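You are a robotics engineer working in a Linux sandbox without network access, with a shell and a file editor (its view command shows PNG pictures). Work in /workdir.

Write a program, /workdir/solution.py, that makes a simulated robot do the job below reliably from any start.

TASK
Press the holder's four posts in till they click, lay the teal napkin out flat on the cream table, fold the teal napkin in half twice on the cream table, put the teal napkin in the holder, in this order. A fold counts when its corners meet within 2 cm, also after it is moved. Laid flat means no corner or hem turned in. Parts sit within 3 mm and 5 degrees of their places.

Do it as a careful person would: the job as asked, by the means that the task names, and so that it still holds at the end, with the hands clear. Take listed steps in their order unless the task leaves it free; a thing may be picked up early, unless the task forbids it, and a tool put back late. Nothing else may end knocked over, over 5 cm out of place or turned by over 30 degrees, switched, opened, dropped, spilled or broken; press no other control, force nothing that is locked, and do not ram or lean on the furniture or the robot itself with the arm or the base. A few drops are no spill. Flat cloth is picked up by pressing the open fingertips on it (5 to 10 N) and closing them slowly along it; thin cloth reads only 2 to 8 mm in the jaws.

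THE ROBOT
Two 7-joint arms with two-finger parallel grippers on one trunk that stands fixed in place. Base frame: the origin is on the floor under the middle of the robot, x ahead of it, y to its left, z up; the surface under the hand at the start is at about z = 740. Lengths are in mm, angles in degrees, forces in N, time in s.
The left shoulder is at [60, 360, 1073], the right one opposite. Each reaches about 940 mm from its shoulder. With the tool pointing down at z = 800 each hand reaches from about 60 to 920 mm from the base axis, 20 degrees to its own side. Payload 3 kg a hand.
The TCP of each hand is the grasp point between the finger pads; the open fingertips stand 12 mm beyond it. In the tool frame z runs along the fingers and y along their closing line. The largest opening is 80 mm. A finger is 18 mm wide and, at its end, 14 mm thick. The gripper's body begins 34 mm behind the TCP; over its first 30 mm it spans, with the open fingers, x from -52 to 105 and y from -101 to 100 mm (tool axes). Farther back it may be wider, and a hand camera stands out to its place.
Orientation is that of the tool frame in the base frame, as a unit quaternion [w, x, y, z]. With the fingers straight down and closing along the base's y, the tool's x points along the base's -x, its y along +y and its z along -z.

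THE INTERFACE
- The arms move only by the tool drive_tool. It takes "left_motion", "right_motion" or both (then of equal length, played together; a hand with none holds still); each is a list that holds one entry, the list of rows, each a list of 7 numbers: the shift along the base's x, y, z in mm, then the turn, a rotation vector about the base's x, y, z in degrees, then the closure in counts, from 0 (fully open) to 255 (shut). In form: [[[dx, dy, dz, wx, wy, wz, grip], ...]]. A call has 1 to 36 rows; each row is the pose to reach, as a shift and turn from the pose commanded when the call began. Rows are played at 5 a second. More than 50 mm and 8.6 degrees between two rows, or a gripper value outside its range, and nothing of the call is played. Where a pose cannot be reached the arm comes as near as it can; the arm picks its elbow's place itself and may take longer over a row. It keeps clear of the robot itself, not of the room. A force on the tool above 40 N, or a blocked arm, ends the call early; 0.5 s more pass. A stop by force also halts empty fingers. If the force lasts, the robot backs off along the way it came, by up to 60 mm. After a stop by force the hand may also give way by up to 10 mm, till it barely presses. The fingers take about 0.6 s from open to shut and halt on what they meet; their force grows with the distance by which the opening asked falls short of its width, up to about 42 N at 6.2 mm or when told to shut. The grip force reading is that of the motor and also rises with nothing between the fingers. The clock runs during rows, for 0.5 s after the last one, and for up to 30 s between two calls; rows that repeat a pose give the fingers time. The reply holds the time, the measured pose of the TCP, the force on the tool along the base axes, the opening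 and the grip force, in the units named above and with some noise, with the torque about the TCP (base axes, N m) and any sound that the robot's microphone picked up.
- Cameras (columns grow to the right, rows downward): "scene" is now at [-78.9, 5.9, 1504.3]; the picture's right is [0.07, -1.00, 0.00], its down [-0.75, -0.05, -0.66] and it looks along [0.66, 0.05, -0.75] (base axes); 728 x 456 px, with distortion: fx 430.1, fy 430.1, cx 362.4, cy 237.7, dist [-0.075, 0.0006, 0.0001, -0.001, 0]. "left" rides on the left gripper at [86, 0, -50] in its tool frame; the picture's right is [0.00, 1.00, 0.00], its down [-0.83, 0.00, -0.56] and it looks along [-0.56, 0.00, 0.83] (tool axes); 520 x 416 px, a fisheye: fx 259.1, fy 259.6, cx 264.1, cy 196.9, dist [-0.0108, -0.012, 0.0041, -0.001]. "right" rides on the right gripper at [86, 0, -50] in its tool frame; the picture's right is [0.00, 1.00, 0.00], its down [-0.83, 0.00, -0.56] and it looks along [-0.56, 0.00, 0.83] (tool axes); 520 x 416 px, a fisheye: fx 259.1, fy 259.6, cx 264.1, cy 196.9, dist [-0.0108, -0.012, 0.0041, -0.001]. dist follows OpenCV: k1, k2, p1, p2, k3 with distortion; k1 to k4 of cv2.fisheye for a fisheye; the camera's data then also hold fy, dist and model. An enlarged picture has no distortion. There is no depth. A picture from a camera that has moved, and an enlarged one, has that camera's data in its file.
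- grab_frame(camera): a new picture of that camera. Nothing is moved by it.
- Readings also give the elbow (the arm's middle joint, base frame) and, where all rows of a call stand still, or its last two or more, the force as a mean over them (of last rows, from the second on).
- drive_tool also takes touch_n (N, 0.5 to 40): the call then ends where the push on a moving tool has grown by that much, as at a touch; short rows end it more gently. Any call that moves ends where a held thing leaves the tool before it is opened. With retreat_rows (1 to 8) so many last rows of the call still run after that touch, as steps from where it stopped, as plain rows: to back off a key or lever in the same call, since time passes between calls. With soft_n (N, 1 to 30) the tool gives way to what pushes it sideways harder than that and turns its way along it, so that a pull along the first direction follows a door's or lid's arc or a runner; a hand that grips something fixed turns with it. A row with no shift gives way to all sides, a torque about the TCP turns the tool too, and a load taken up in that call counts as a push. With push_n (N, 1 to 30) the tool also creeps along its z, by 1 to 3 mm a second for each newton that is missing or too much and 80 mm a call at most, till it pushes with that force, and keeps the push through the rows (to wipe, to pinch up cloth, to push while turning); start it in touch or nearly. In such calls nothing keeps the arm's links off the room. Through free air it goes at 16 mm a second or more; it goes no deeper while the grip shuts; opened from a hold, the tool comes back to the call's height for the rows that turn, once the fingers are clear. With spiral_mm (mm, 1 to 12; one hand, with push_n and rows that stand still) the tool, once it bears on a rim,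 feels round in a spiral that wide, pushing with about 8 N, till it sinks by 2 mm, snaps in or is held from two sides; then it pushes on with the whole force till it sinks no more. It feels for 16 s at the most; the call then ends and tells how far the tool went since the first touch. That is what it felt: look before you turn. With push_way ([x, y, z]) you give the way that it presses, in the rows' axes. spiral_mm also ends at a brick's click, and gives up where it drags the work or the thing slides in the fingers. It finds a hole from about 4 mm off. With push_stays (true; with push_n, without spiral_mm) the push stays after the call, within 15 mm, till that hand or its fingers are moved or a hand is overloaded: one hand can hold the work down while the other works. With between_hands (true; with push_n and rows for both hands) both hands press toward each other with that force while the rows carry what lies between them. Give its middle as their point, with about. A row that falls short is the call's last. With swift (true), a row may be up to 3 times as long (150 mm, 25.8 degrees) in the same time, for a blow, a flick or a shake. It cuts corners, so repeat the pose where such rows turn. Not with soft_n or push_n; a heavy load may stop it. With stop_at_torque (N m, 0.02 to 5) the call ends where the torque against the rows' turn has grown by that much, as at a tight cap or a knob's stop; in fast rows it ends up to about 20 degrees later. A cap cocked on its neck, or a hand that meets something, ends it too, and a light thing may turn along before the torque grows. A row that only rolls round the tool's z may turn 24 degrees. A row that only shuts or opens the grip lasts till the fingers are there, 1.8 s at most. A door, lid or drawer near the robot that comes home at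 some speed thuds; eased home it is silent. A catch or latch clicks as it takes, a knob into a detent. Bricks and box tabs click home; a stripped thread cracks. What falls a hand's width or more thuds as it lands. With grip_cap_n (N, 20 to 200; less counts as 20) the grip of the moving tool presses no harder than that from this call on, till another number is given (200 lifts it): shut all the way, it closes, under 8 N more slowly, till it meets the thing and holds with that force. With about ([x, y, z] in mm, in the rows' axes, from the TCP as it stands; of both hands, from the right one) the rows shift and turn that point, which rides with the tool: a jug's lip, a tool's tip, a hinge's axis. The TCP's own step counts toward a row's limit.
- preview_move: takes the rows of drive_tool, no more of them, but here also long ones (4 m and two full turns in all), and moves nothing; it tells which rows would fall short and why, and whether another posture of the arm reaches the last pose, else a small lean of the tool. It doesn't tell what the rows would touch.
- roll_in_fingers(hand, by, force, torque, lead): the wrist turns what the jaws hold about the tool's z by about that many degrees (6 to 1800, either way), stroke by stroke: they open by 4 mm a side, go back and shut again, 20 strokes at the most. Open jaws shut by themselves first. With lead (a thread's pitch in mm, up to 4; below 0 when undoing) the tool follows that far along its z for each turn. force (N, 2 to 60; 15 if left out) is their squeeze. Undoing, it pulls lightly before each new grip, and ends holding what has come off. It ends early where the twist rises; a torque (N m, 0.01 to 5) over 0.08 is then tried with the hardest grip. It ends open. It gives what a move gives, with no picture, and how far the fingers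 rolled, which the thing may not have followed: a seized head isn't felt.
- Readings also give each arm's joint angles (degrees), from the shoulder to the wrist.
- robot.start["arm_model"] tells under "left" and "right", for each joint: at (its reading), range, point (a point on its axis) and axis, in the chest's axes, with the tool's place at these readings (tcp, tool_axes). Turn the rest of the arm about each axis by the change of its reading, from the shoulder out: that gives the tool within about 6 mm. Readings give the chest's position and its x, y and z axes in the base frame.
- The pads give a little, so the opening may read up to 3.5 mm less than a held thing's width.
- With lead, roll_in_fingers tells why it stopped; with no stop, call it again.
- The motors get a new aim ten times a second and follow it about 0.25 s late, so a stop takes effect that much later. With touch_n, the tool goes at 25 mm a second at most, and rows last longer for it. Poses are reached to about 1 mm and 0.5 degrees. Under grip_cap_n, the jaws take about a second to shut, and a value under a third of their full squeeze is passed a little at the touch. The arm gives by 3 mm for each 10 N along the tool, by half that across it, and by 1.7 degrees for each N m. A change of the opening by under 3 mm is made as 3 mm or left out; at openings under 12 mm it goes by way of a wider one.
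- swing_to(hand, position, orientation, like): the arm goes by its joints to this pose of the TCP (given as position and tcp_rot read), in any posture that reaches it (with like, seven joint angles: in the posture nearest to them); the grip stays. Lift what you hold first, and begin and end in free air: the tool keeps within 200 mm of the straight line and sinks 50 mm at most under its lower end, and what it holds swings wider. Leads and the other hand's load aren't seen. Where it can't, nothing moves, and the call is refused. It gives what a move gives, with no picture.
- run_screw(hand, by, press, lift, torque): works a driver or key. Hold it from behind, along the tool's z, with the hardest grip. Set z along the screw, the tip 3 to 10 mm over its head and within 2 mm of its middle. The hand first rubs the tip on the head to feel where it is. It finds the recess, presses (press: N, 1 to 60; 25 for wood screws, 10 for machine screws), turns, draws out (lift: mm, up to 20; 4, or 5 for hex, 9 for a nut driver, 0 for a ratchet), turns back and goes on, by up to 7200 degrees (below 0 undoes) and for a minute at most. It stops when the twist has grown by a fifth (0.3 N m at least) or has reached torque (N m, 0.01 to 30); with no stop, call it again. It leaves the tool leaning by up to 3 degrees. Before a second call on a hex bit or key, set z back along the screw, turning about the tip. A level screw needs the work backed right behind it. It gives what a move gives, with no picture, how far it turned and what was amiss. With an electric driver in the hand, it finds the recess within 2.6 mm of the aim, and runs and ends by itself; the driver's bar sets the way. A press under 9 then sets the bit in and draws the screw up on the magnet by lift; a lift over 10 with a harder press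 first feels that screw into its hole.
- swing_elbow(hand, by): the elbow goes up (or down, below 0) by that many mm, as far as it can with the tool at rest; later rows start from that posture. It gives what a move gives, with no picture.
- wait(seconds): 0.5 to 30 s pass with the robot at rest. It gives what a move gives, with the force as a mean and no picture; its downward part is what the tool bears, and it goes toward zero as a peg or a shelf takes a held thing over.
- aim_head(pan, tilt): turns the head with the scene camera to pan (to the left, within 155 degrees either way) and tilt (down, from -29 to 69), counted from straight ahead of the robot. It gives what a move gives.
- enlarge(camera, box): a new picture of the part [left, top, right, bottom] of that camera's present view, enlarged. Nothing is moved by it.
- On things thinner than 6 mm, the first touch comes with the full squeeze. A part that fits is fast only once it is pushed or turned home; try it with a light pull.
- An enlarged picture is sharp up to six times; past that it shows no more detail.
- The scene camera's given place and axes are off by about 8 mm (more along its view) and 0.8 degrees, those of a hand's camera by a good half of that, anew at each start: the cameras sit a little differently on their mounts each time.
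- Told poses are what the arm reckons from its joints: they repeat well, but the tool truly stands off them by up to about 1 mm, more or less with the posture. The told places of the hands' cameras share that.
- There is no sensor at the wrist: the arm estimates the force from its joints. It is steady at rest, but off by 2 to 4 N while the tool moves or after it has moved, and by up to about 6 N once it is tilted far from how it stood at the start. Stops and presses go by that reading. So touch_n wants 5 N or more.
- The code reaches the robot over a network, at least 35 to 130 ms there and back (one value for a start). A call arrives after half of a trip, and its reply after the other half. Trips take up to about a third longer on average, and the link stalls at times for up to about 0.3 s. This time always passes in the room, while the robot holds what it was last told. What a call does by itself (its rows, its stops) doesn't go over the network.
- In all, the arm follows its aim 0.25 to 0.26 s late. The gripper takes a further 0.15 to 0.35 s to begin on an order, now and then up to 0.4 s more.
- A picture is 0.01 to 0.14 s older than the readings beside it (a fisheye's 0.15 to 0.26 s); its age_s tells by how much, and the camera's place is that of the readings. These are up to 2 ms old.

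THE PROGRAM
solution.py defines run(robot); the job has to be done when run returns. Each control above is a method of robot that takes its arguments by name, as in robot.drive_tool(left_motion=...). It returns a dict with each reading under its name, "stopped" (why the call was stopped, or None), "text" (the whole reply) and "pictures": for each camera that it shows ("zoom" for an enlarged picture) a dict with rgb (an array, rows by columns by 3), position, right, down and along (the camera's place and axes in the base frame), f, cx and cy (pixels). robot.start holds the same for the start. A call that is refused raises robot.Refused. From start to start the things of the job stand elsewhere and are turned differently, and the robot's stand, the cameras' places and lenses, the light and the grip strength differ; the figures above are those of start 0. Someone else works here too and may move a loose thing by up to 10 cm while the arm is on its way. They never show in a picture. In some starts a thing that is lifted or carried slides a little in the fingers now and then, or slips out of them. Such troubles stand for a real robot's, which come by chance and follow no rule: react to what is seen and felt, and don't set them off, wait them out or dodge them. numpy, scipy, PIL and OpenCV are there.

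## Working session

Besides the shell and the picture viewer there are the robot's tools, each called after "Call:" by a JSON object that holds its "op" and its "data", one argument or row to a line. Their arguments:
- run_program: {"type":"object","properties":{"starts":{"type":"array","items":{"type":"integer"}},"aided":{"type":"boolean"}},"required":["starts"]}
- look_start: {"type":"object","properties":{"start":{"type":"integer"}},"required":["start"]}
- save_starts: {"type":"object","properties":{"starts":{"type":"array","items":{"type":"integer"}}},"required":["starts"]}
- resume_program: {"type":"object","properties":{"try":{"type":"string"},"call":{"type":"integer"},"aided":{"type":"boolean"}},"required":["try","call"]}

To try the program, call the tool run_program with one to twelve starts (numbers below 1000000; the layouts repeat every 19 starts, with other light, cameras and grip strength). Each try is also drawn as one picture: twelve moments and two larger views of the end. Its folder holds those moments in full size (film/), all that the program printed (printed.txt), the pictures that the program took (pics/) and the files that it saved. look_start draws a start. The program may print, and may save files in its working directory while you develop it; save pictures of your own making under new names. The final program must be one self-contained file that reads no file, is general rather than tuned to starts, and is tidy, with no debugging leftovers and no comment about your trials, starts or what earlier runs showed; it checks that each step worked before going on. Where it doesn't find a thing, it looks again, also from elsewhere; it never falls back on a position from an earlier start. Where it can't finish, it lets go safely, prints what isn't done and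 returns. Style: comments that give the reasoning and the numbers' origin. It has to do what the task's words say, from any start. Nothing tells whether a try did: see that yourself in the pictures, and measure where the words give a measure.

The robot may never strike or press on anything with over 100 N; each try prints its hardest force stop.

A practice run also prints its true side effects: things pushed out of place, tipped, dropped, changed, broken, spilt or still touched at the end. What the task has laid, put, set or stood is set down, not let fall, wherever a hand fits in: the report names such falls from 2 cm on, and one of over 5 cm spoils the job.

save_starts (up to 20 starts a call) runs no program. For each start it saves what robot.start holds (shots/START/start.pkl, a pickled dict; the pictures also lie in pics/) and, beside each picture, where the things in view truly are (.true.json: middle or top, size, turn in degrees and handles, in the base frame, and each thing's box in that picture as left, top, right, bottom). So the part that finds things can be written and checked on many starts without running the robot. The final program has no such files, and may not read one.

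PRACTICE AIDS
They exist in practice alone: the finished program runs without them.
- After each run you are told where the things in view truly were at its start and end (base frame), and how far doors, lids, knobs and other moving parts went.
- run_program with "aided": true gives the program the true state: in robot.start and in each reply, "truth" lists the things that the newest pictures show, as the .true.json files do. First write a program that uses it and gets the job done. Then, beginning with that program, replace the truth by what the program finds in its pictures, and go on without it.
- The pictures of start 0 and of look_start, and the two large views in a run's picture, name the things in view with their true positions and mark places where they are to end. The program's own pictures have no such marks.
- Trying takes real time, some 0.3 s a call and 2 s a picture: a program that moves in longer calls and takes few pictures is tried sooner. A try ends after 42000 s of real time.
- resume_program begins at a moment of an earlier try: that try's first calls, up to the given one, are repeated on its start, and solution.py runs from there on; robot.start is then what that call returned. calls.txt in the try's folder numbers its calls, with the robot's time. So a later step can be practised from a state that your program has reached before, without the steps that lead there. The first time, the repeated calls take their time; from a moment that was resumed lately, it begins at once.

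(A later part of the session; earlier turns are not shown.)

```bash
cd /workdir && /tmp/np.sh 052_start{0,2,3,4,6,10,11,17} | cut -c1-900; cat src/d_posts.py
```

```text
== 052_start0

  lane 0.2 t+ 0.62 t- F! 0.9 B0.9 h+ F! 0.98 B0.99 FLAT L! fold_first[373/13/376/18] m23 again[370/35/376/34] m30 again[368/39/377/55] m35 
  lane 0.56 t- F! 0.52 t+ F! 0.58 t- F! 0.96 B0.96 h+ F! 0.98 B0.99 FLAT fold_first[377/27/371/40] m17 again[378/42/369/5] m13 again[368/54/366/4] m11 fold_second[41/44/7/9] m37 again[28/134/21/105] m100 m100 
  lane 0.31 t+ F! 0.57 t- L! F! 0.76 B0.77 t+ F! 0.82 B0.82 h- F! 0.79 B0.82 t- F! 0.94 B0.94 h+ F! 0.98 B0.99 FLAT fold_first[370/17/376/18] m10 m10 fold_second[12/20/3/25] m17 again[13/123/68/114] m103 m103 
  lane 0.29 t+ F! 0.56 t- F! 0.83 B0.84 h+ F! 0.98 B0.99 FLAT fold_first[19/372/25/370] m20 again[14/374/28/369] m18 again[13/370/36/369] m19 
  lane 0.48 t- F! 0.48 t+ L! F! 0.43 t- F! 0.94 B0.94 h+ F! 0.97 B0.98 FLAT fold_first[14/373/20/370] m21 again[30/375/24/368] m21 again[42/373/28/368] m21 
== 052_start2

  lane 0.19 t+ 1 0.38 t- F! 0.53 t+ F! 0.85 B0.86 t- F! 0.92 B0.92 t+ F! 0.94 B0.95 t+ L! F! FLIP 0.82 B0.82 h- F! 0.98 B0.99 t+ F! 0.95 B0.95 t- L! F! 0.88 B0.88 t- F! FLIP 0.81 B0.81 t+ F! 0.94 B0.94 h- F! FLIP 0.8 B0.81 h+ F! 0.98 B0.99 h- F! 0.96 B0.98 h+ F! FLIP 0.85 B0.85 t- F! 0.94 B0.95 h+ F! 0.94 B0.96 h- F! FLIP 0.83 B0.83 h+ F! 0.93 B0.93 h- F! 
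== 052_start3

  lane 0.18 t+ B! B! F! B! B! B! B! B! B! B! B! 0.18 
== 052_start4

  lane 0.19 t+ 1 B! B! B! B! 0.15 t+ 1 B! B! B! B! B! B! B! B! 0.15 t+ 1 B! B! B! B! 0.13 t+ 1 0.26 t+ 1 0.3 t+ 1 0.34 t- F! 0.3 t+ 0.36 t- F! 0.4 t- F! 0.87 B0.87 t+ F! 0.91 B0.92 t- F! 0.85 B0.85 h- F! FLIP 0.83 B0.83 t+ F! 0.92 B0.92 h- F! FLIP 0.82 B0.82 h+ F! 0.93 B0.93 h- F! 0.89 B0.91 h+ F! 0.88 B0.9 t- F! 0.95 B0.95 h- F! FLIP 
== 052_start6

  lane 0.18 t+ 1 0.33 t- F! 0.6 t+ F! 0.93 B0.94 t- F! 0.92 B0.92 h- F! FLIP 0.85 B0.85 t+ F! 0.96 B0.96 h- F! 0.97 B0.98 h+ F! F! FLIP 0.84 B0.84 t- F! 0.93 B0.93 h- F! FLIP 0.84 B0.84 t+ F! 0.97 B0.97 h- F! 0.97 B0.99 h+ F! FLIP 0.86 B0.86 h- F! 0.97 B0.99 FLAT fold_first[371/12/377/10] m20 again[371/20/376/31] m11 m11 fold_second[9/125/26/144] m139 m139 
  lane 0.28 t+ 1 0.37 t+ L! F! 0.43 t- F! 0.54 t+ F! F! F! F! 0.91 B0.92 t- F! 0.86 B0.86 h- F! FLIP 0.84 B0.84 t+ F! 0.89 B0.89 h- F! 0.97 B0.98 h+ F! 0.97 B0.98 FLAT fold_first[375/14/372/27] m14 again[375/40/372/33] m22 again[374/40/368/26] m25 
  lane 0.52 t+ F! 0.55 t- 0.54 t- F! 0.59 t+ F! 0.6 t- F! 0.92 B0.92 h+ F! 0.97 B0.97 FLAT fold_first[365/22/375/10] m17 again[366/46/375/57] m34 again[363/52/376/75] m56 
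  lane 0.54 t- F! 0.53 t+ F! F! 0.72 B0.73 t- F! 0.71 t+ F! 0.72 B0.76 t- F! 0.72 t+ F! 0.77 B0.79 h- F! 0.75 B0.8 t+ F! 0.8 B0.82 h- F! 0.82 B0.85 t+ F! 0.83 B0.84 h- F! 0.98 B0.99 h+ F! 0.97 B0.99 FLAT fold_first[19/368/13/375] m13 again[24/367/22/374] m12 again[29/367/38/374] m21 
  lane 0.52 t+ F! 0.49 t- F! 0.95 B0.95 t+ F! 0.87 B0.87 t- F! 0.93 B0.93 h- F! FLIP 0.83 B0.84 h+ F! 0.98 B0.98 FLAT fold_first[8/374/26/372] m12 m12 fold_second[19/23/13/11] m20 L! again[165/41/132/10] m76 m76 
== 052_start10

  lane 0.18 t- F! 0.51 t+ F! 0.79 B0.79 t- F! 0.76 B0.76 t+ F! 0.74 B0.76 h- F! 0.97 F! B0.97 h- F! F! F! F! F! 0.95 B0.97 h- F! F! F! F! F! 0.87 B0.88 h- F! 0.85 F! B0.87 h+ F! F! F! F! F! F! FLIP 0.81 B0.82 h+ F! F! 0.8 B0.84 t- F! 0.92 B0.92 h+ F! 0.96 B0.97 h- F! FLIP 0.88 B0.88 h+ F! 0.97 B0.99 h- F! 0.96 B0.98 t+ F! 0.92 B0.92 h+ F! FLIP 0.84 B0.84 h- F! 0.96 B0.99 h+ F! 0.99 B1.0 FLAT fold_first[370/32/361/38] m30 again[368/32/362/36] m27 again[370/35/361/33] m27 
  lane 0.54 t+ F! 0.53 t- F! 0.59 t+ F! 0.6 t- F! 0.88 B0.89 t+ F! 0.91 B0.91 t- F! 0.94 B0.95 t+ F! 0.84 B0.85 h+ F! FLIP 0.84 B0.84 t- F! 0.95 B0.95 h+ F! 0.96 B0.97 h- F! FLIP 0.87 B0.87 t+ F! 0.9 B0.9 h+ F! FLIP 0.83 B0.84 t- F! 0.9 B0.9 h+ F! 0.96 B0.98 FLAT fold_first[364/20/379/26] m20 again[364/32/377/40] m31 again[365/37/373/53] m28 
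  lane 0.53 t+ F! 0.5 t- 0.4 t- F! 0.42 t+ B! B! B! B! L! 0.29 t+ 1 B! B! B! B! B! B! B! B! 0.16 t+ 1 B! B! B! B! 0.15 t+ 1 B! B! B! B! B! 0.16 t+ 1 0.4 t+ 1 B! B! B! B! B! 0.4 t+ F! 0.71 t- F! 0.88 B0.88 h+ F! 0.95 B0.96 h+ FLIP 0.72 B0.74 h- F! 0.91 B0.91 h+ F! 0.94 B0.97 t- F! 0.88 B0.89 t+ F! 0.86 F! B0.88 t+ F! FLIP 0.75 B0.75 h- F! 0.95 B0.96 h+ F! F! F! F! F! F! FLIP 
== 052_start11

  lane 0.2 t- F! 0.39 t+ L! F! 0.71 t- F! 0.86 B0.88 t+ F! 0.91 B0.91 h+ F! FLIP 0.85 B0.85 t- F! 0.93 B0.93 h- F! FLIP 0.85 B0.85 h+ F! 0.98 F! B0.98 h- F! 0.99 B0.99 FLAT fold_first[25/372/30/374] m16 NOCREASE again[25/372/30/374] m16 NOCREASE again[25/372/30/374] m16 fold_second[19/85/69/7] m70 m70 
  lane 0.28 t+ L! F! 0.31 t+ 1 0.64 t- F! 0.68 t+ F! 0.8 B0.81 t- F! 0.89 B0.9 h+ F! 0.95 B0.97 FLAT fold_first[357/29/362/20] m20 NOCREASE again[357/29/362/20] m20 NOCREASE again[357/29/362/20] m20 
  lane 0.51 t+ F! 0.49 t- 0.43 t+ F! 0.83 B0.84 t- F! 0.87 B0.88 h+ F! 0.98 B0.99 FLAT fold_first[366/22/378/20] m11 m11 fold_second[12/25/5/23] m30 again[30/139/25/117] m136 m136 
  lane 0.32 t+ F! 0.37 t- 0.32 t- L! 0.47 t+ F! 0.47 t- 0.46 t+ F! 0.5 t+ 1 0.36 t+ 1 0.3 t+ 1 0.35 t+ 1 0.38 t+ 1 0.38 t+ 1 0.24 t- L! F! 0.55 t+ L! F! 0.63 t- F! 0.67 t+ F! 0.66 t- F! 0.72 t+ F! 0.77 B0.77 t- F! 0.88 B0.89 t+ F! 
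== 052_start17

  lane 0.2 t+ L! F! 0.56 t- F! 0.72 t+ F! 0.96 B0.96 h- F! 0.96 F! B0.97 FLAT fold_first[373/32/369/36] m29 NOCREASE again[373/32/369/36] m29 NOCREASE again[373/32/369/36] m29 
  lane 0.54 t- F! 0.52 t- F! 0.82 B0.82 t+ F! 0.95 B0.95 t- F! 0.79 B0.8 t+ F! 0.97 B0.97 h- F! 0.98 B0.99 h+ L! F! FLIP 0.86 B0.86 h- F! 0.97 B0.98 FLAT fold_first[378/11/368/24] m12 m12 fold_second[29/12/9/35] m22 again[51/89/41/103] m30 again[41/102/42/105] m32 
  lane 0.28 t+ F! 0.47 t- F! 0.79 B0.79 h+ F! 0.96 B0.97 t- F! 0.93 B0.93 h- F! FLIP 0.87 B0.87 h+ F! 0.98 B0.98 h- F! 0.97 B0.98 FLAT fold_first[20/372/9/377] m10 m10 fold_second[23/6/17/13] m17 again[34/24/22/26] m34 again[154/34/113/55] m103 
  lane 0.34 t+ F! 0.51 t- L! F! 0.73 t+ L! F! 0.71 t- F! 0.79 B0.79 h+ F! 0.97 B0.97 h- F! 0.97 B0.96 h+ F! 0.99 B1.0 h- F! FLIP 0.86 B0.86 h+ F! 0.97 B0.98 FLAT fold_first[17/377/16/372] m14 NOCREASE again[17/377/16/372] m14 NOCREASE again[17/377/16/372] m14 fold_second[29/10/18/23] m30 again[33/48/31/49] m94 m94 
  lane 0.3 t- 0.4 t+ 0.54 t- 0.47 t+ F! 0.53 t- F! 0.51 t+ L! F! 0.51 t- F! 0.8 B0.82 t+ F! 0.85 B0.87 h- F! 0.91 B0.95 t+ F! 0.84 B0.84 h+ F! FLIP 0.84 B0.84 h- F! 0.98 B0.99 FLAT fold_first[367/24/374/13] m10 m10 fold_second[5/22/10/27] m35 again[3/131/17/142] m101 m101 
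# ---- Step 1: the posts ----

POST_HOLD = 41.0    # the TCP above a held post's foot: the post's top stays 6 mm under the palm
STRAIGHT_DOWN = [0.0, 0.0, -1.0]
SIGHT = 45.0        # with a held post's foot so high over a hole, the camera sees the hole past it
PECK = 4.0          # aiming so far under a rim presses on it with 13 N, as the arm gives 3 mm for 10 N
ENTERED = 3.2       # a foot that sinks so far is past the bevel of 2 mm; the catch is 10 mm down
# A hole takes a foot within 1 mm. Places to try, along and across the hand; a post can only swivel along it.
PECKS = ((-1.5, 0), (1.5, 0), (0, 1.3), (0, -1.3), (-3, 0), (3, 0))
LOOSE_SEEN = 0.5    # where no post is known to be: true ones score from 0.6, edges of other things under 0.5


class Posts:
    """Takes the posts from their block and presses them into the holder."""

    def __init__(self, room):
        self.room, self.rig = room, room.rig
        room.in_block = [0, 1, 2, 3] * 2    # each seat is tried twice
        self.loose = False                  # whether a post is out of the block and in no hand
        self.stood = None                   # where that post was stood, if it was
        self.fumbles = 0                    # how often a lying post has not been got hold of
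        self.uncovered = False              # whether the napkin has been moved away for the present post
        self.chance = np.random.default_rng(0)
        self.clicks = 0                     # the clicks heard before the present post
        self.offset = None                  # the TCP from a hole as seen, with the held post in it (hand's axes)

    def pose_over(self, hand, place, z, tilt=0.0, spare=0.0):
        """The pose that has a held post's foot at that place and height, or None."""
        return self.room.pose_at(hand, at(place, z + POST_HOLD), tilts=(tilt,), spare=spare)

    def lift(self, hand):
        self.rig.go({hand: self.rig.pose(hand).moved(22 * UP)}, speed=50)
        self.rig.go({hand: self.rig.pose(hand).at_height(TRAVEL_Z)})

    def crosswise(self, hand, pose):
        """That pose turned a quarter round the vertical, or None if the hand has no room for it."""
        return self.room.pose_at(hand, pose.p, pose.yaw, (90, -90), (pose.tilt,))

    def regrip_crosswise(self, hand, pose):
        """Lets go of the standing post and shuts on it from a quarter turn away, which centres it both ways."""
        pose = self.crosswise(hand, pose) or pose
        self.rig.set_jaws([hand], POST_JAWS, rows=3)
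        self.rig.go({hand: pose}, speed=60, rest=1)
        self.room.settle(hand, pose)
        self.rig.set_jaws([hand], 0.0, rows=3)

    def sight_hole(self, hand, pose):
        """Where the hand's camera puts the hole under that pose, or None."""
        self.room.travel(hand, pose.at_height(HOLDER_Z + POST_HOLD + SIGHT), rest=2)
        return find_hole(self.room.look(hand), pose.p[:2], 14.0)

    def doubt_seats(self):
        """Has the seats that were thought to be empty tried once more."""
        self.room.in_block += [k for k in range(4) if k not in self.room.in_block]

    def take_from_block(self):
        """Takes the farthest post with the left hand, which may tilt for those close to its shoulder."""
        if not self.room.in_block:      # one has been knocked out of it
            self.loose = True
            return None
        if not (self.room.sight_block() or self.uncover() and self.room.sight_block()):
            raise Trouble("the posts' block could not be made out")
        places = placed(SEATS, self.room.block)
        seat = max(self.room.in_block, key=lambda k: dist(places[k], SHOULDER["left"][:2]))
        # Within 55 degrees of crosswise, the fingers pass between the neighbours.
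        pose = self.room.pose_at("left", at(places[seat], POST_FOOT_Z + POST_HOLD), wrap(self.room.block[2], 180),
                                 range(-55, 56, 5), (0, -10, -20, -30))
        if pose is None:
            raise Trouble("a post in the block is out of reach")
        self.room.in_block.remove(seat)
        if not self.room.grip_post("left", pose, POST_FOOT_Z):
            if self.uncover(placed(SEATS, self.room.block), 40.0):
                self.doubt_seats()
            return None
        self.room.in_block = [k for k in self.room.in_block if k != seat]
        # The seat is a hole at the holder's height, and this is where the hand stands with the post in it.
        # Measuring that takes out both the camera's error and the post's place in the jaws.
        pose = self.rig.pose("left")
        self.rig.go({"left": pose.moved(22 * UP)}, speed=50)
        hole = self.sight_hole("left", pose)
        self.offset = None if hole is None else placed(pose.p[:2] - hole, (0, 0, -pose.yaw))
        log("  seat offset", self.offset)  # DEV
        return "left"

    def take_upright(self, place, foot_z, hole):
        """Takes a post that stands free, if it can with a hand that reaches the hole."""
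        for hand in sorted(HANDS, key=lambda h: not self.reached_by(h, hole)):
            pose = self.room.pose_at(hand, at(place, foot_z + POST_HOLD + 1), tilts=(0, 15, -20))
            if pose is not None:
                self.room.park([OTHER[hand]])
                if not self.room.grip_post(hand, pose, foot_z):
                    return None
                if foot_z == self.room.level_at(place):
                    self.regrip_crosswise(hand, self.rig.pose(hand))
                self.lift(hand)
                return hand
        return None

    def lying_grips(self, post, level, offsets, turns, tilts, jaws):
        """(hand, pose) of the clear grips on a lying post, the plainest first.

        Offsets are along and across the post, turns count from its direction; some chance varies a second try.
        """
        grips = []
        for hand, offset, turn, tilt in itertools.product(HANDS, offsets, turns, tilts):
            place = at(placed(offset, post), level + dip(tilt) + 1.5)
            middle = bearing(hand, place) + np.mean(ROLL_RANGE[hand])
            pose = tilted(place, middle + wrap(post[2] + turn - middle), tilt)
            if self.room.clear(hand, pose, jaws) and reaches(hand, pose.at_height(TRAVEL_Z)):
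                cost = abs(wrap(turn, 90)) + abs(tilt) + 0.5 * np.linalg.norm(offset) - min(self.room.leeway(pose, jaws), 10)
                grips.append((cost + 10 * self.fumbles * self.chance.random(), hand, pose))
        return [grip[1:] for grip in sorted(grips, key=lambda grip: grip[0])]

    def grip_lying(self, hand, pose, jaws, width):
        """Comes straight down to that pose and shuts the jaws; True if they then read that width."""
        self.room.park([OTHER[hand]])
        self.room.travel(hand, pose.at_height(TRAVEL_Z), opening=jaws)
        self.rig.go({hand: pose.at_height(HOLDER_Z + 85)}, speed=100)     # the fingers are still over any post
        self.room.settle(hand, pose.at_height(HOLDER_Z + 85))
        self.rig.go({hand: pose}, touch_n=8)
        if self.rig.pose(hand).p[2] < pose.p[2] + 4:
            self.rig.set_jaws([hand], 0.0, rows=3)
        log("  lying grip", hand, pose, self.rig.pose(hand), self.rig.width(hand))  # DEV
        if abs(self.rig.width(hand) - width) < 4.0:
            return True
        self.fumbles += 1
        self.rig.set_jaws([hand], jaws, rows=3)
        self.rig.go({hand: self.rig.pose(hand).at_height(TRAVEL_Z)}, speed=150)
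        return False

    def free_lying(self, post, level):
        """Lays a post that lies hemmed in on open table, or else slides the holder away from it."""
        room, tilts = self.room, (0, 12, -15, -28, -40)
        spot = room.open_spot(90.0)
        # Across it anywhere; or, where it lies along a rim, from end to end.
        for offsets, turns, jaws, width in (
                ([(0, 0), (-12, 0), (12, 0), (-24, 0), (24, 0)], (0, 25, -25, 180, 155, -155), POST_JAWS, 2 * POST_RADIUS),
                ([(0, 0), (0, 5.5), (0, -5.5)], (90, -90), FULL_OPEN, POST_LENGTH)):
            for hand, pose in self.lying_grips(post, level, offsets, turns, tilts, jaws):
                down = room.pose_at(hand, at(spot, pose.p[2] - level + TABLE_Z + 1), pose.yaw, tilts=(pose.tilt,))
                if down is None:
                    continue
                if self.grip_lying(hand, pose, jaws, width):
                    self.lift(hand)
                    room.travel(hand, down.moved(30 * UP))
                    self.rig.go({hand: down}, touch_n=7)
                    self.rig.set_jaws([hand], jaws, rows=6)
                    self.rig.go({hand: self.rig.pose(hand).at_height(TRAVEL_Z)}, speed=100)
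< truncated lines 190-201 >
...g(post, level)
        giver, pose = grips[0]
        taker = OTHER[giver]
        if not self.grip_lying(giver, pose, POST_JAWS, 2 * POST_RADIUS):
            return None
        self.lift(giver)
        # Each hand leans by 45 degrees, and their jaws cross, so that the second pair sets the post straight.
        toward = np.array([0.0, -SIDE[giver]])
        offer = tilted(at((self.room.table[0] - 100, 0.0), 930.0), angle_of(toward), pose.tilt + 45)
        if not self.room.travel(giver, Pose(offer.p, offer.yaw, pose.tilt * toward)):
            return giver
        self.rig.go({giver: offer}, rest=1)
        self.room.settle(giver, offer)
        along, under = unit(at(toward, 1)), unit(at(toward, -1))
        take = Pose(offer.p + (pose.p[2] - level - POST_RADIUS) * under + (POST_HOLD + 5 - 12) * along, 0.0, -45 * toward)
        self.rig.go({taker: take.moved(90 * along)}, opening=POST_JAWS)
        self.room.settle(taker, take.moved(90 * along))
        self.rig.go({taker: take}, speed=60, rest=1)
        self.room.settle(taker, take)
        self.rig.set_jaws([taker], 0.0, rows=3)
        log("  handover", offer, take, self.rig.pose(taker), self.rig.width(giver), self.rig.width(taker), self.rig.force(taker))  # DEV
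        holder = taker if self.room.holds_post(taker) else giver
        self.rig.set_jaws([OTHER[holder]], POST_JAWS)
        self.rig.go({giver: offer.moved(-70 * along), taker: take.moved(70 * along)})
        self.rig.go({h: Pose(self.rig.pose(h).p + [0, 80 * SIDE[h], 0], self.rig.pose(h).yaw) for h in HANDS})
        self.room.park([OTHER[holder]])
        return holder

    def views_of_table(self):
        """The head's view, and then the hands' views behind what hides things from it."""
        table = self.room.table
        self.room.park()
        yield "scene", self.room.look_closely(placed(rectangle(*TABLE_SIZE), table))
        for hand in HANDS:
            for spot in ((120, 300), (120, 60), (-150, 250)):
                self.room.park([OTHER[hand]])
                place = within_reach(hand, placed(spot * np.array([1, SIDE[hand]]), table), 720.0)
                pose = self.room.pose_at(hand, at(place, 1000.0), tilts=(0, -20))
                if pose is not None and self.room.travel(hand, pose, rest=1):
                    yield hand, self.room.look(hand)

    def examine(self, view, bar):
        """A close look at a patch of beech: (score, lying or not, pose or place, height of what bears it), or None."""
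        room = self.room
        # Seen from its side, a lying post shows which end is the ball, and an upright one shows as such.
        hand = min(HANDS, key=lambda h: abs(dist(bar[:2], SHOULDER[h][:2]) - 550))
        side = bearing(hand, bar) + wrap(bar[2] + 90 - bearing(hand, bar), 180)
        pose = room.pose_at(hand, at(within_reach(hand, bar, 760.0), HOLDER_Z + 120), side, tilts=(0, -20))
        room.park([OTHER[hand]])
        if pose is None or not room.travel(hand, pose, rest=1):
            return None
        close, cream, holes, fits = room.look(hand), room.cream[hand], placed(HOLES, room.holder), []
        for level in (TABLE_Z, HOLDER_Z):
            middle = view.on_level(view.project(at(bar, TABLE_Z + 12)), level + POST_RADIUS)[0]
            post, score = find_lying_post(close, cream, np.r_[middle, bar[2]], level)
            if room.level_at(post) == level:
                fits.append((score, True, post, level))
            for z in (level,) if level == TABLE_Z else (level, level - 10):     # on the holder or in a hole
                place, score = find_upright_post(close, cream, middle + 25 * unit(view.eye[:2] - middle), z, 24.0)
                nearest = min(range(4), key=lambda k: dist(place, holes[k]))
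                if dist(place, holes[nearest]) < 25 and nearest in room.seated:
                    continue
                if room.level_at(place) == level and (dist(place, holes[nearest]) < 5) == (z < level):
                    fits.append((score, False, place, z))
        log("  examine", bar, fits, devtruth(self.rig, "beech post"))  # DEV
        return max(fits, key=lambda fit: fit[0], default=None)

    def seek(self):
        """The post that is neither in the block nor in the holder, as `examine` gives it; or None."""
        room = self.room
        stake = [at(p, z) for p in rectangle(16, 16) for z in (HOLDER_Z, POST_FOOT_Z + POST_LENGTH + 2)]
        known = [stake + at(placed(HOLES[k], room.holder), 0) for k in room.seated]
        known += [stake + at(placed(SEATS[k], room.block), 0) for k in set(room.in_block)]
        known += [np.array([at(p, z) for p in placed(rectangle(*BLOCK_SIZE), room.block) for z in (TABLE_Z, BLOCK_Z)])]
        for camera, view in self.views_of_table():
            for _ in range(2):
                bar = find_beech_bar(view, room.cream[camera], room.table, known)
                if bar is None:
                    break
                if self.uncover([bar[:2]], 0.0):
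                    return self.seek()
                found = self.examine(view, bar)
                if found and found[0] > LOOSE_SEEN:
                    return found
                known.append(np.array([at(p, TABLE_Z + 12) for p in placed(rectangle(60, 12), bar)]))
        return self.seek() if self.uncover() else None

    def uncover(self, places=None, margin=0.0):
        """Takes the napkin away if it lies at any of those places, or wherever it lies; once for each post."""
        if self.uncovered:
            return False
        self.room.park()
        outline = Outline(self.room.look_from(HEAD_AIMS[0]), self.room.cream["scene"], self.room.table, TABLE_Z + 10)
        if not outline.found or places is not None and max(map(outline.depth, places)) < -margin:
            return False
        self.uncovered = True
        Hands(self.room).heap_aside(outline, [] if places is None else places)
        self.rig.wait(4)    # a post may be rolling off it
        self.room.refind_block()
        return True

    def take_loose(self, hole):
        """Takes the post that was stood for the other hand, or seeks one that has fallen or been moved."""
        stood, self.stood, self.offset = self.stood, None, None
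        if stood is not None:
            return self.take_upright(stood, TABLE_Z, hole)
        room = self.room
        self.rig.wait(6)    # a fallen post rolls on for some seconds
        room.refind_holder()
        room.refind_block()
        found = self.seek()
        if found is None:   # it is not on the table, so it may have dropped back into its seat
            self.loose = False
            self.doubt_seats()
            return None
        _, lying, post, level = found
        if lying and self.uncover(placed(rectangle(POST_LENGTH, 30.0), post), 10.0):
            return None
        return self.take_lying(post, level) if lying else self.take_upright(post, level, hole)

    def push_down(self, hand, force):
        """Pushes straight down with shut jaws till the hand sinks no more, and returns the TCP's height."""
        for _ in range(5):
            self.rig.set_jaws([hand], 0.0, rest=4, push_n=force, push_way=STRAIGHT_DOWN)
            log("  push", force, self.rig.pose(hand), self.rig.force(hand), "t", self.rig.now["time_s"])  # DEV
            if self.rig.force(hand)[2] > 0.8 * force:
                break
        return self.rig.pose(hand).p[2]

    def peck(self, hand, pose):
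        """Sets the held post down at that pose, lets it sink if it will, and returns the TCP's height.

        Rubbing it along, or pressing for long, would swivel it in the jaws.
        """
        over = pose.moved(3 * UP)
        self.rig.follow({hand: [self.rig.pose(hand).at_height(over.p[2] + PECK), over]}, speed=40, rest=1)
        self.room.settle(hand, over)
        aim = over.p[2]
        for step in (3 + PECK, 2.5, 2.5):
            self.rig.go({hand: self.rig.pose(hand).moved(-step * UP)}, speed=15)
            aim -= step
            if self.rig.pose(hand).p[2] - aim > 0.8 * PECK:
                break
        log("  peck", pose, self.rig.pose(hand).p, self.rig.force(hand), "t", self.rig.now["time_s"])  # DEV
        return self.rig.pose(hand).p[2]

    def bear(self, hand, pose):
        """Lowers the held post onto what it should just touch at that pose, and returns the TCP's height.

        It feels its way from 30 mm up, since the post may have slid down in the fingers.
        """
        self.rig.go({hand: pose.moved(30 * UP)}, rest=1)
        for _ in range(3):
            if not self.rig.go({hand: pose.moved(5 * UP)}, touch_n=7)["stopped"]:
                break
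            level = self.rig.pose(hand).p[2]
            if self.peck(hand, pose.at_height(level)) > level - ENTERED:    # else the touch was a false one
                return self.rig.pose(hand).p[2]
        return self.peck(hand, pose)

    def stand(self, hand):
        """Stands the held post on open table and leaves it."""
        spot = self.room.open_spot(80.0)
        pose = self.pose_over(hand, spot, TABLE_Z, self.rig.pose(hand).tilt) or self.pose_over(hand, spot, TABLE_Z)
        self.room.travel(hand, pose.moved(30 * UP))
        if self.room.holds_post(hand):
            self.bear(hand, pose)
            self.stood = spot
        self.room.let_go_post(hand)

    def aim(self, hand, pose):
        """The pose that has the held post's foot at the mouth of the hole near that pose, or None."""
        for _ in range(2):      # the second look is from straight above it, as at the block
            hole = self.sight_hole(hand, pose)
            if hole is None:
                return None
            pose = Pose(at(hole, pose.p[2]), pose.yaw, pose.lean)
        offset, turned = self.offset, self.crosswise(hand, pose)
        if offset is None:
            # The camera's error turns with the hand, so a second look from a quarter turn away shows it.
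            other = turned and self.sight_hole(hand, turned)
            swing = np.array([placed(np.eye(2), (0, 0, p.yaw)).T for p in (pose, turned or pose)])
            offset = np.zeros(2) if other is None else np.linalg.solve(swing[0] - swing[1], other - hole)
        log("  aim", hand, hole, offset, self.offset is None, [t for t in devtruth(self.rig, "beech post") if t[0][2] > 800], self.rig.pose(hand))  # DEV
        return Pose(at(placed(offset, (*hole, pose.yaw)), pose.p[2]), pose.yaw, pose.lean)

    def set_in(self, hand, pose):
        """Feels for the hole round that pose; True once the foot has gone in."""
        rim = self.bear(hand, pose)
        if rim < pose.p[2] - ENTERED:
            return True
        for spot in PECKS:
            if self.clicked() or not self.room.holds_post(hand):
                break
            if self.peck(hand, Pose(at(placed(spot, (*pose.p[:2], pose.yaw)), rim), pose.yaw, pose.lean)) < rim - ENTERED:
                return True
        return False

    def clicked(self):
        """Whether a catch has been heard to take since the last post was seated."""
        return self.rig.clicks > self.clicks

    def press_home(self, hand):
        """Presses the post that has entered a hole till it clicks."""
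        for _ in range(3):
            if self.clicked() or not self.room.holds_post(hand):
                return
            self.push_down(hand, 12)    # down to the catch
            grip = self.rig.pose(hand)
            if self.clicked():
                return
            # The hard push goes on the ball: in a grip the post would jam, as the arm gives sideways.
            home = Pose(at(grip.p, POST_FOOT_Z + POST_LENGTH + TIP), grip.yaw)
            self.rig.set_jaws([hand], POST_JAWS, rows=3)
            self.rig.follow({hand: [grip.at_height(home.p[2] + 16), home.moved(16 * UP)]}, speed=100)
            self.rig.set_jaws([hand], 0.0)
            self.rig.go({hand: home.moved(-3 * UP)}, touch_n=7)
            if self.rig.pose(hand).p[2] > home.p[2] - 2:    # else there is no post under the fingers
                self.push_down(hand, 30)
            self.rig.go({hand: home.moved(16 * UP)}, speed=100)
            if not self.clicked():      # it is wedged aslant
                self.rig.set_jaws([hand], POST_JAWS)
                self.rig.go({hand: grip}, touch_n=8)
                self.regrip_crosswise(hand, self.rig.pose(hand))

    def insert(self, hand, hole):
        """Presses the held post into that hole; True once it has clicked."""
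        self.clicks = self.rig.clicks
        for _ in range(2):
            pose = self.pose_over(hand, placed(HOLES[hole], self.room.holder), HOLDER_Z, self.rig.pose(hand).tilt)
            if pose is None or not self.room.holds_post(hand):
                return False
            pose = self.aim(hand, pose)
            if pose is None:
                self.room.refind_holder()
                continue
            if self.room.holds_post(hand) and self.set_in(hand, pose):
                self.press_home(hand)
            if self.clicked():
                self.room.let_go_post(hand)
                self.room.seated.add(hole)
                self.fumbles, self.uncovered = 0, False
            else:
                self.lift(hand)
            break
        return self.clicked()

    def reached_by(self, hand, hole, tilt=0.0):
        place = placed(HOLES[hole], self.room.holder)
        return all(self.pose_over(hand, place, HOLDER_Z + lift, t, spare=5.0) for lift in (0, 60) for t in (0.0, tilt))

    def next_hole(self):
        """An empty hole within reach; if there is none, the holder is drawn nearer."""
        for _ in range(3):
            empty = sorted(set(range(4)) - self.room.seated,
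                           key=lambda k: -dist(placed(HOLES[k], self.room.holder), SHOULDER["left"][:2]))
            for hand in HANDS:
                for hole in empty:
                    if self.reached_by(hand, hole):
                        return hole
            # 620 mm from the shoulder, every hole lies within the 765 that a hand reaches upright.
            self.room.slide_holder(np.r_[within_reach("right", self.room.holder, 620.0), self.room.holder[2]], 20, 20)
        raise Trouble("a hole of the holder is out of reach")

    def run(self):
        for _ in range(28):     # a post takes one round, two if it changes hands, more if it slips
            hole = self.next_hole()
            hand = self.take_loose(hole) if self.loose else self.take_from_block()
            if hand is None:
                continue
            self.loose = not (self.reached_by(hand, hole, self.rig.pose(hand).tilt) and self.insert(hand, hole))
            if len(self.room.seated) == 4:
                self.room.in_block = []
                return
            if self.loose and self.room.holds_post(hand):
                self.stand(hand)
            if not self.loose and hand == "right":
                self.room.park([hand])
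        raise Trouble("a post was lost or would not go in")
```

```bash
cd /workdir && cat > src/z22.py <<'EOF'
def tc(n,cam='left'):
    n.rig.look(cam); C=corners(n.rig)
    if C is None: n.rig.look('scene'); C=corners(n.rig)
    return C
def rakes(left,right,ahead,jaws,foot,insets,push,kind):
    along=unit(left-right); P={}
    for h,c in (('left',left),('right',right)):
        if kind=='b': P[h]=Pinch(c+(jaws/2+foot)*ahead-SIDE[h]*insets[h]*along,angle_of(along),jaws,jaws/2*ahead,push=push)
        else: P[h]=Pinch(c+insets[h]*ahead-SIDE[h]*(jaws/2+foot)*along,angle_of(ahead),jaws,-SIDE[h]*jaws/2*along,push=push)
    return P
def kp(n,tag):
    for h in HANDS: keep(n.room,tag,n.rig.look(h),h); SAVED[-1]['poses']={k:(p.p,p.yaw,p.lean) for k,p in n.hands.poses(HANDS).items()}
def sfold(n,held,free,left,right,hem,angle,kind='b',jaws=44.,foot=5.,insets=(10,10),push=7,shrink=8.,endz=7.,iron=0,taut=True):
    H,rig=n.hands,n.rig; along=unit(left-right); ah=-left_of(along)
    P=rakes(left,right,ah,jaws,foot,dict(zip(HANDS,insets)),push,kind)
    back=jaws+foot if kind=='b' else insets[0]; L=374-back; ahead=heading(angle); R=187-back-4
    def route(hold):
        for lead in (90,60,35,10):
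            start=hem-lead*ahead
            if start[0]>NEAREST_X and hold.poses(start,TOUCH_Z+L+25,angle): break
        marks=[(-lead,L+2),(25,L-50)]+[(187+R*math.cos(a),R*math.sin(a)) for a in np.radians([70,90,110,130,150])]
        return hold.lift_way(start,TOUCH_Z+L+25,angle)+[hold.poses(hem+s*ahead,TOUCH_Z+z,angle) for s,z in marks]+[hold.poses(hem+back*ahead,TOUCH_Z+endz,angle)]
    poses=H.plan(P,route)
    log('SFOLD',kind,jaws,foot,insets,push,'iron',iron,'t',rig.now['time_s'])
    if poses is None or not H.hover(P,poses): log('no plan',poses); return False
    kp(n,'fhover')
    if not H.pinch(poses): H.let_go(); return False
    kp(n,'held')
    way=route(Hold(H.poses())); H.carry(way[:5],160)
    if taut: H.draw_taut(Hold(H.poses()).gap+12,3.)
    log(' hang',round(Hold(H.poses()).gap),[rig.width(h) for h in HANDS],tc(n).astype(int).tolist())
    kp(n,'hang'); keep(n.room,'hang',rig.look('scene'))
    way=route(Hold(H.poses())); H.carry(way[5:-1],130)
    kp(n,'over')
    for z in (30.,endz):
        C=tc(n); hold=Hold(H.poses()); a=left_of(heading(hold.angle))
        A=C[free[0]].mean(0)[:2]; 
        if free[1]: B=C[free[1]].mean(0)[:2]; a=unit(A-B)
        ah=-left_of(a)
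        if kind=='b': T=A+(back-shrink)*ah-insets[0]*a; mid=T-hold.gap/2*a
        else: mid=(A+B)/2+back*ah
        if free[1]: mid=mid+((A+B)/2-mid)@a*a
        log('  over',C.astype(int).tolist(),'corr',(mid-hem-back*ahead).round(),round(angle_of(ah)-angle,1))
        H.carry([hold.poses(mid+(3 if z>20 else 0)*ah,TOUCH_Z+z,angle_of(ah))],50)
        kp(n,'down')
    C=tc(n); log('  down',C.astype(int).tolist(),*H.poses().values())
    sw={h:-(ah*jaws/2 if kind=='b' else -SIDE[h]*jaws/2*a) for h in HANDS}
    if iron: H.press(iron,HANDS); H.work_jaws(jaws,sw,8,push_n=iron,push_way=STRAIGHT_DOWN); H.shift(40*UP,speed=60); H.shift(100*UP)
    else: H.let_go(sw)
    kp(n,'after')
    o=n.see('fold'); C=corners(rig); F=np.array([at(ah,0),at(a,0),UP])
    log('ERR',kind,[(F@(C[i]-C[free[k]].mean(0))).round().astype(int).tolist() for k in (0,1) for i in held[k] if free[k]],'free',[(F@(C[i]-C[free[0][0]])).round().astype(int).tolist() for i in free[0][1:]],'max',round(max(dist(p,q) for p in C for q in C)))
    return o
def sload(n,o,jaws=64.,foot=3.,push=9,shrink=8.):
    H,rig,room=n.hands,n.rig,n.room
    out,reach=o.side(180); a=left_of(-out); e=o.box[:2]+reach*out
    P=rakes(e+78*a,e-78*a,-out,jaws,foot,dict.fromkeys(HANDS,0),push,'b')
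    back=jaws+foot; L=187-back; ang=wrap(room.holder[2],90); ah=heading(ang); Z=HOLDER_Z+TIP; c=room.holder[:2]
    marks=[(85,L+75),(95,L+8),(65,L-12),(25,L*0.62),(-90+back-shrink+8,30),(-90+back-shrink,17)]
    def route(hold):
        top=Z+marks[0][1]
        return [hold.poses(hold.middle,top,hold.angle),hold.poses((hold.middle+c)/2,top,(hold.angle+ang)/2)]+[hold.poses(c+s*ah,Z+z,ang) for s,z in marks]
    poses=H.plan(P,route)
    log('SLOAD',jaws,foot,push,'t',rig.now['time_s'])
    if poses is None or not H.hover(P,poses): log('no plan',poses); return False
    kp(n,'lhover')
    if not H.pinch(poses): H.let_go(); return False
    kp(n,'lheld'); way=route(Hold(H.poses())); H.carry(way[:3],120)
    log(' hang',[rig.width(h) for h in HANDS],tc(n).astype(int).tolist()); kp(n,'lhang'); keep(room,'lhang',rig.look('scene'))
    H.carry(way[3:],70); kp(n,'ldown')
    H.let_go({h:-ah*jaws/2 for h in HANDS}); kp(n,'lafter')
    o=n.see('loaded',HOLDER_Z+6); C=corners(rig)
    log('LOADED',(C-at(c,HOLDER_Z)).astype(int).tolist(),'box',(o.box[:2]-c).round(),'max',round(max(dist(p,q) for p in C for q in C)))
def quick_flat(n,var):
    def tip_pinch(tip):
        if var==0: return Pinch(tip.place-55*tip.out,angle_of(tip.out)+90,slack=30)
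        if var==1: return Pinch(tip.place-48*tip.out,angle_of(tip.out),slack=30)
        return Pinch(tip.place-(PINCH_JAWS/2+5)*tip.out,angle_of(tip.out)+90,sweep=-tip.out*PINCH_JAWS/2)
    n.tip_pinch=tip_pinch; hems=0
    for i in range(8):
        o=n.see('s0')
        if hems and o.area>0.93*TEAL_AREA and o.fill>0.92 and (n.laid[1][0]>0 or hems>1): return o
        for _,pinches,angle,way in n.moves(o):
            if n.spread(o,pinches,angle,way):
                hems+=len(pinches)==2 and abs(pinches['left'].sweep@unit(pinches['left'].place-pinches['right'].place))>21; break
    return n.see('s0')
def run(robot):
    room=Room(robot); room.survey(); P=Posts(room); rig=room.rig
    for _ in range(6):
        hole=P.next_hole(); hand=P.take_loose(hole) if P.loose else P.take_from_block()
        if hand is None: continue
        P.loose=not (P.reached_by(hand,hole,rig.pose(hand).tilt) and P.insert(hand,hole))
        if room.seated: break
        if P.loose and room.holds_post(hand): P.stand(hand)
    log('posts done',rig.now['time_s'])
    n=Napkin(room); n.clear_lane(); k=K(room); log('VAR',k%3)
    o=quick_flat(n,k%3)
    if o.area<0.85*TEAL_AREA: return
    for tip,out in sorted(o.corners(),key=lambda c:c[1][1]):
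        if n.trailed(tip.place)>190: n.open_corner(tip.place,out)
    n.see('s0b'); log('FLAT')
    C=corners(rig)[:,:2]; s=np.argsort(C[:,0]); N=sorted(s[:2],key=lambda k:-C[k,1]); Fa=sorted(s[2:],key=lambda k:-C[k,1])
    ang=-50.; mid=np.array([max(560,n.near+215),room.lane+10])
    o=sfold(n,([N[0]],[N[1]]),([Fa[0]],[Fa[1]]),C[N[0]],C[N[1]],mid-93*heading(ang),ang,iron=4*(k%2))
    if not o: return
    C=corners(rig)[:,:2]; held=[N[1],Fa[1]]; free=[N[0],Fa[0]]; A=C[held].mean(0); u=unit(C[free].mean(0)-A)
    o=sfold(n,(held,[]),(free,[]),A,A-180*left_of(u),np.array([480.,165.]),0.,jaws=(56.,64.)[k//2%2],foot=3.,insets=(12,12),push=9,taut=False,iron=4*(k%2),endz=9.)
    if not o: return
    room.slide_holder(np.array([np.clip(room.holder[0],n.near+150,590),-110.0,90*round(room.holder[2]/90)]))
    sload(n,n.see('fetched'),jaws=(64.,76.)[k%2])
EOF
python src/build.py z22.py; cat > /tmp/t9.py <<'EOF'
exec(open('/tmp/off.py').read())
exec(open('/workdir/src/z22.py').read(),m.__dict__)
import glob,os
runs=[os.path.basename(os.path.dirname(p)) for p in sorted(glob.glob('/workdir/runs/05[2]*/state.pkl'))]
for run in runs:
    r=room_for(run); n=m.Napkin(r); H=n.hands
    def plan(P,route):
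        st={h:H.stances(h,p) for h,p in P.items()}
        if not all(st.values()): print('  no stance',st); return
        import itertools
        for opt in sorted(itertools.product(*st.values()),key=lambda o:o[0][0]+o[1][0]):
            poses={h:o[1] for h,o in zip(st,opt)}
            if not H.apart(poses.values()): continue
            way=route(m.Hold(poses))
            print('  ',[(round(p.yaw),round(p.tilt)) for p in poses.values()],' '.join('None' if w is None else str(round(np.linalg.norm(w['left'].lean)))+''.join('.' if r.clear(h,p,0) else h[0] for h,p in w.items()) for w in way))
    H.plan=plan; m.log=lambda *a:None; r.rig.now={'time_s':0}
    x=max(780,n.near+400)-355; print(run,round(n.near),round(r.lane),'near hem',round(x),r.holder,r.block)
    ang=-50.; mid=np.array([max(560,n.near+215),r.lane+10]); hd=m.heading
    m.sfold(n,0,0,np.array([x,r.lane+184]),np.array([x,r.lane-184]),mid-93*hd(ang),ang,'b')
    A=mid-93*hd(ang)-185*hd(40); print(' second')
    m.sfold(n,0,0,A,A-180*m.left_of(hd(40)),np.array([480.,165.]),0.,jaws=64.,foot=3.,insets=(12,12))
    print(' load'); r.holder=np.array([np.clip(r.holder[0],n.near+150,590),-110.0,0.])
    class O:
        box=np.array([575,165.,0])
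        def side(s,a): return hd(180),93
    m.sload(n,O())
EOF
python /tmp/t9.py
```

```text
2401 lines
052_start0 375 133 near hem 425 [ 603.9 -283.4   -0.5] [591.9 456.6  -7.2]
   [(90, 12), (90, 0)] 0.. 0.. 0.. 0.. 0.. 0.. 0.. 8.. 0.. 0.. 0.. 0.. 0..
   [(-90, -15), (90, 0)] 0.. 0.. 0.. 0.. 0.. 0.. 0.. 8.. 0.. 0.. 0.. 0.. 0..
 second
   [(-50, 0), (130, 0)] 0.. 0.. 0.. 8.. 16.. 8.. 0.. 8.. 0.. 0.. 0.. 0.. 0..
 load
   [(-90, 0), (90, 0)] 0.. 0.. 0.. 0.. 0.. 0.. 0.. 0..
052_start10 331 84 near hem 425 [ 660.2 -332.1   -0.5] [565.4 346.5   7.4]
   [(90, 12), (90, 0)] 0.. 0.. 0.. 0.. 0.. 0.. 0.. 0.. 0.. 0.. 0.. 0.. 0..
   [(-90, -15), (90, 0)] 0.. 0.. 0.. 0.. 0.. 0.. 0.. 0.. 0.. 0.. 0.. 0.. 0..
 second
   [(-50, 0), (130, 0)] 0.. 0.. 8.. 8.. 16.. 8.. 0.. 8.. 0.. 0.. 0.. 0.. 0..
 load
   [(-90, 0), (90, 0)] 0.. 0.. 0.. 0.. 0.. 0.. 0.. 0..
052_start11 427 82 near hem 472 [ 661.  -334.1   -0.3] [682.3 356.6 -12.1]
   [(-90, 0), (90, 0)] 0.. 0.. 0.. 0.. 0.. 0.. 0.. 32.. 16.. 0.. 0.. 0.. 0..
   [(90, 0), (90, 0)] 0.. 0.. 0.. 0.. 0.. 0.. 0.. 32.. 16.. 0.. 0.. 0.. 0..
 second
   [(-50, 0), (130, 0)] 0.. 0.. 0.. 8.. 16.. 8.. 0.. 8.. 0.. 0.. 0.. 0.. 0..
 load
   [(-90, 0), (90, 0)] 0.. 0.. 0.. 0.. 0.. 0.. 0.. 0..
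052_start17 427 78 near hem 472 [ 650.5 -338.     2. ] [697.5 371.6  30.6]
   [(-90, 0), (90, 0)] 0.. 0.. 0.. 0.. 0.. 0.. 0.. 32.. 16.. 0.. 0.. 0.. 0..
   [(90, 0), (90, 0)] 0.. 0.. 0.. 0.. 0.. 0.. 0.. 32.. 16.. 0.. 0.. 0.. 0..
 second
   [(-50, 0), (130, 0)] 0.. 0.. 0.. 8.. 16.. 8.. 0.. 8.. 0.. 0.. 0.. 0.. 0..
 load
   [(-90, 0), (90, 0)] 0.. 0.. 0.. 0.. 0.. 0.. 0.. 0..
052_start2 227 132 near hem 425 [ 455.6 -291.2    3.8] [552.  444.7  11.5]
   [(90, 12), (90, 0)] 0.. 0.. 0.. 0.. 0.. 0.. 0.. 0.. 0.. 0.. 0.. 0.. 0..
   [(-90, -15), (90, 0)] 0.. 0.. 0.. 0.. 0.. 0.. 0.. 0.. 0.. 0.. 0.. 0.. 0..
 second
 load
   [(-90, 0), (90, 0)] 0.. 0.. 0.. 0.. 0.. 0.. 0.. 0..
052_start3 275 124 near hem 425 [ 491.  -290.4    3.3] [460.9 393.8 -14.5]
   [(90, 12), (90, -15)] 0.. 0.. 0.. 0.. 0.. 0.. 0.. 0.. 0.. 0.. 0.. 0.. 0..
   [(-90, -15), (90, -15)] 0.. 0.. 0.. 0.. 0.. 0.. 0.. 0.. 0.. 0.. 0.. 0.. 0..
 second
 load
052_start4 327 84 near hem 425 [ 578.7 -338.4    3.2] [540.5 347.5   2.6]
   [(90, 12), (90, 0)] 0.. 0.. 0.. 0.. 0.. 0.. 0.. 0.. 0.. 0.. 0.. 0.. 0..
   [(-90, -15), (90, 0)] 0.. 0.. 0.. 0.. 0.. 0.. 0.. 0.. 0.. 0.. 0.. 0.. 0..
 second
   [(-50, 0), (130, 0)] 0.. 0.. 8.. 8.. 16.. 8.. 0.. 8.. 0.. 0.. 0.. 0.. 0..
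 load
   [(-90, 0), (90, 0)] 0.. 0.. 0.. 0.. 0.. 0.. 0.. 0..
052_start6 327 133 near hem 425 [ 520.  -293.1   -5.1] [564.8 450.9   8.8]
   [(90, 12), (90, 0)] 0.. 0.. 0.. 0.. 0.. 0.. 0.. 0.. 0.. 0.. 0.. 0.. 0..
   [(-90, -15), (90, 0)] 0.. 0.. 0.. 0.. 0.. 0.. 0.. 0.. 0.. 0.. 0.. 0.. 0..
 second
 load
```

```bash
cd /workdir && sed -i 's/            if not H.apart(poses.values()): continue/            if not H.apart(poses.values()):\n                if V: print("   x",poses)\n                continue/; s/^import glob,os/import glob,os; V=len(sys.argv)>1/' /tmp/t9.py && python /tmp/t9.py v | sed -n '/start2/,/start4/p' | cut -c1-200
```

```text
052_start2 227 132 near hem 425 [ 455.6 -291.2    3.8] [552.  444.7  11.5]
   [(90, 12), (90, 0)] 0.. 0.. 0.. 0.. 0.. 0.. 0.. 0.. 0.. 0.. 0.. 0.. 0..
   [(-90, -15), (90, 0)] 0.. 0.. 0.. 0.. 0.. 0.. 0.. 0.. 0.. 0.. 0.. 0.. 0..
 second
   x {'left': <[393.  108.  753.9] yaw -50 lean [-9.6 11.5]>, 'right': <[493.3 -11.5 752. ] yaw -50 lean [ 0. -0.]>}
   x {'left': <[393.  108.  753.9] yaw -50 lean [-9.6 11.5]>, 'right': <[493.3 -11.5 752. ] yaw 130 lean [-0.  0.]>}
   x {'left': <[393.  108.  753.6] yaw -230 lean [-7.7  9.2]>, 'right': <[493.3 -11.5 752. ] yaw -50 lean [ 0. -0.]>}
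   x {'left': <[393.  108.  753.6] yaw -230 lean [-7.7  9.2]>, 'right': <[493.3 -11.5 752. ] yaw 130 lean [-0.  0.]>}
 load
   [(-90, 0), (90, 0)] 0.. 0.. 0.. 0.. 0.. 0.. 0.. 0..
   x {'left': <[517. 243. 752.] yaw 90 lean [0. 0.]>, 'right': <[517.  87. 752.] yaw 90 lean [0. 0.]>}
052_start3 275 124 near hem 425 [ 491.  -290.4    3.3] [460.9 393.8 -14.5]
   [(90, 12), (90, -15)] 0.. 0.. 0.. 0.. 0.. 0.. 0.. 0.. 0.. 0.. 0.. 0.. 0..
   [(-90, -15), (90, -15)] 0.. 0.. 0.. 0.. 0.. 0.. 0.. 0.. 0.. 0.. 0.. 0.. 0..
 second
   x {'left': <[393.  100.  753.9] yaw -50 lean [-9.6 11.5]>, 'right': <[493.3 -19.5 752. ] yaw -50 lean [ 0. -0.]>}
   x {'left': <[393.  100.  753.9] yaw -50 lean [-9.6 11.5]>, 'right': <[493.3 -19.5 752. ] yaw 130 lean [-0.  0.]>}
   x {'left': <[393.  100.  753.6] yaw -230 lean [-7.7  9.2]>, 'right': <[493.3 -19.5 752. ] yaw -50 lean [ 0. -0.]>}
   x {'left': <[393.  100.  753.6] yaw -230 lean [-7.7  9.2]>, 'right': <[493.3 -19.5 752. ] yaw 130 lean [-0.  0.]>}
 load
   x {'left': <[517. 243. 752.] yaw -90 lean [ 0. -0.]>, 'right': <[517.   87.  754.8] yaw 90 lean [ -0. -28.]>}
   x {'left': <[517. 243. 752.] yaw 90 lean [0. 0.]>, 'right': <[517.   87.  754.8] yaw 90 lean [ -0. -28.]>}
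052_start4 327 84 near hem 425 [ 578.7 -338.4    3.2] [540.5 347.5   2.6]
```

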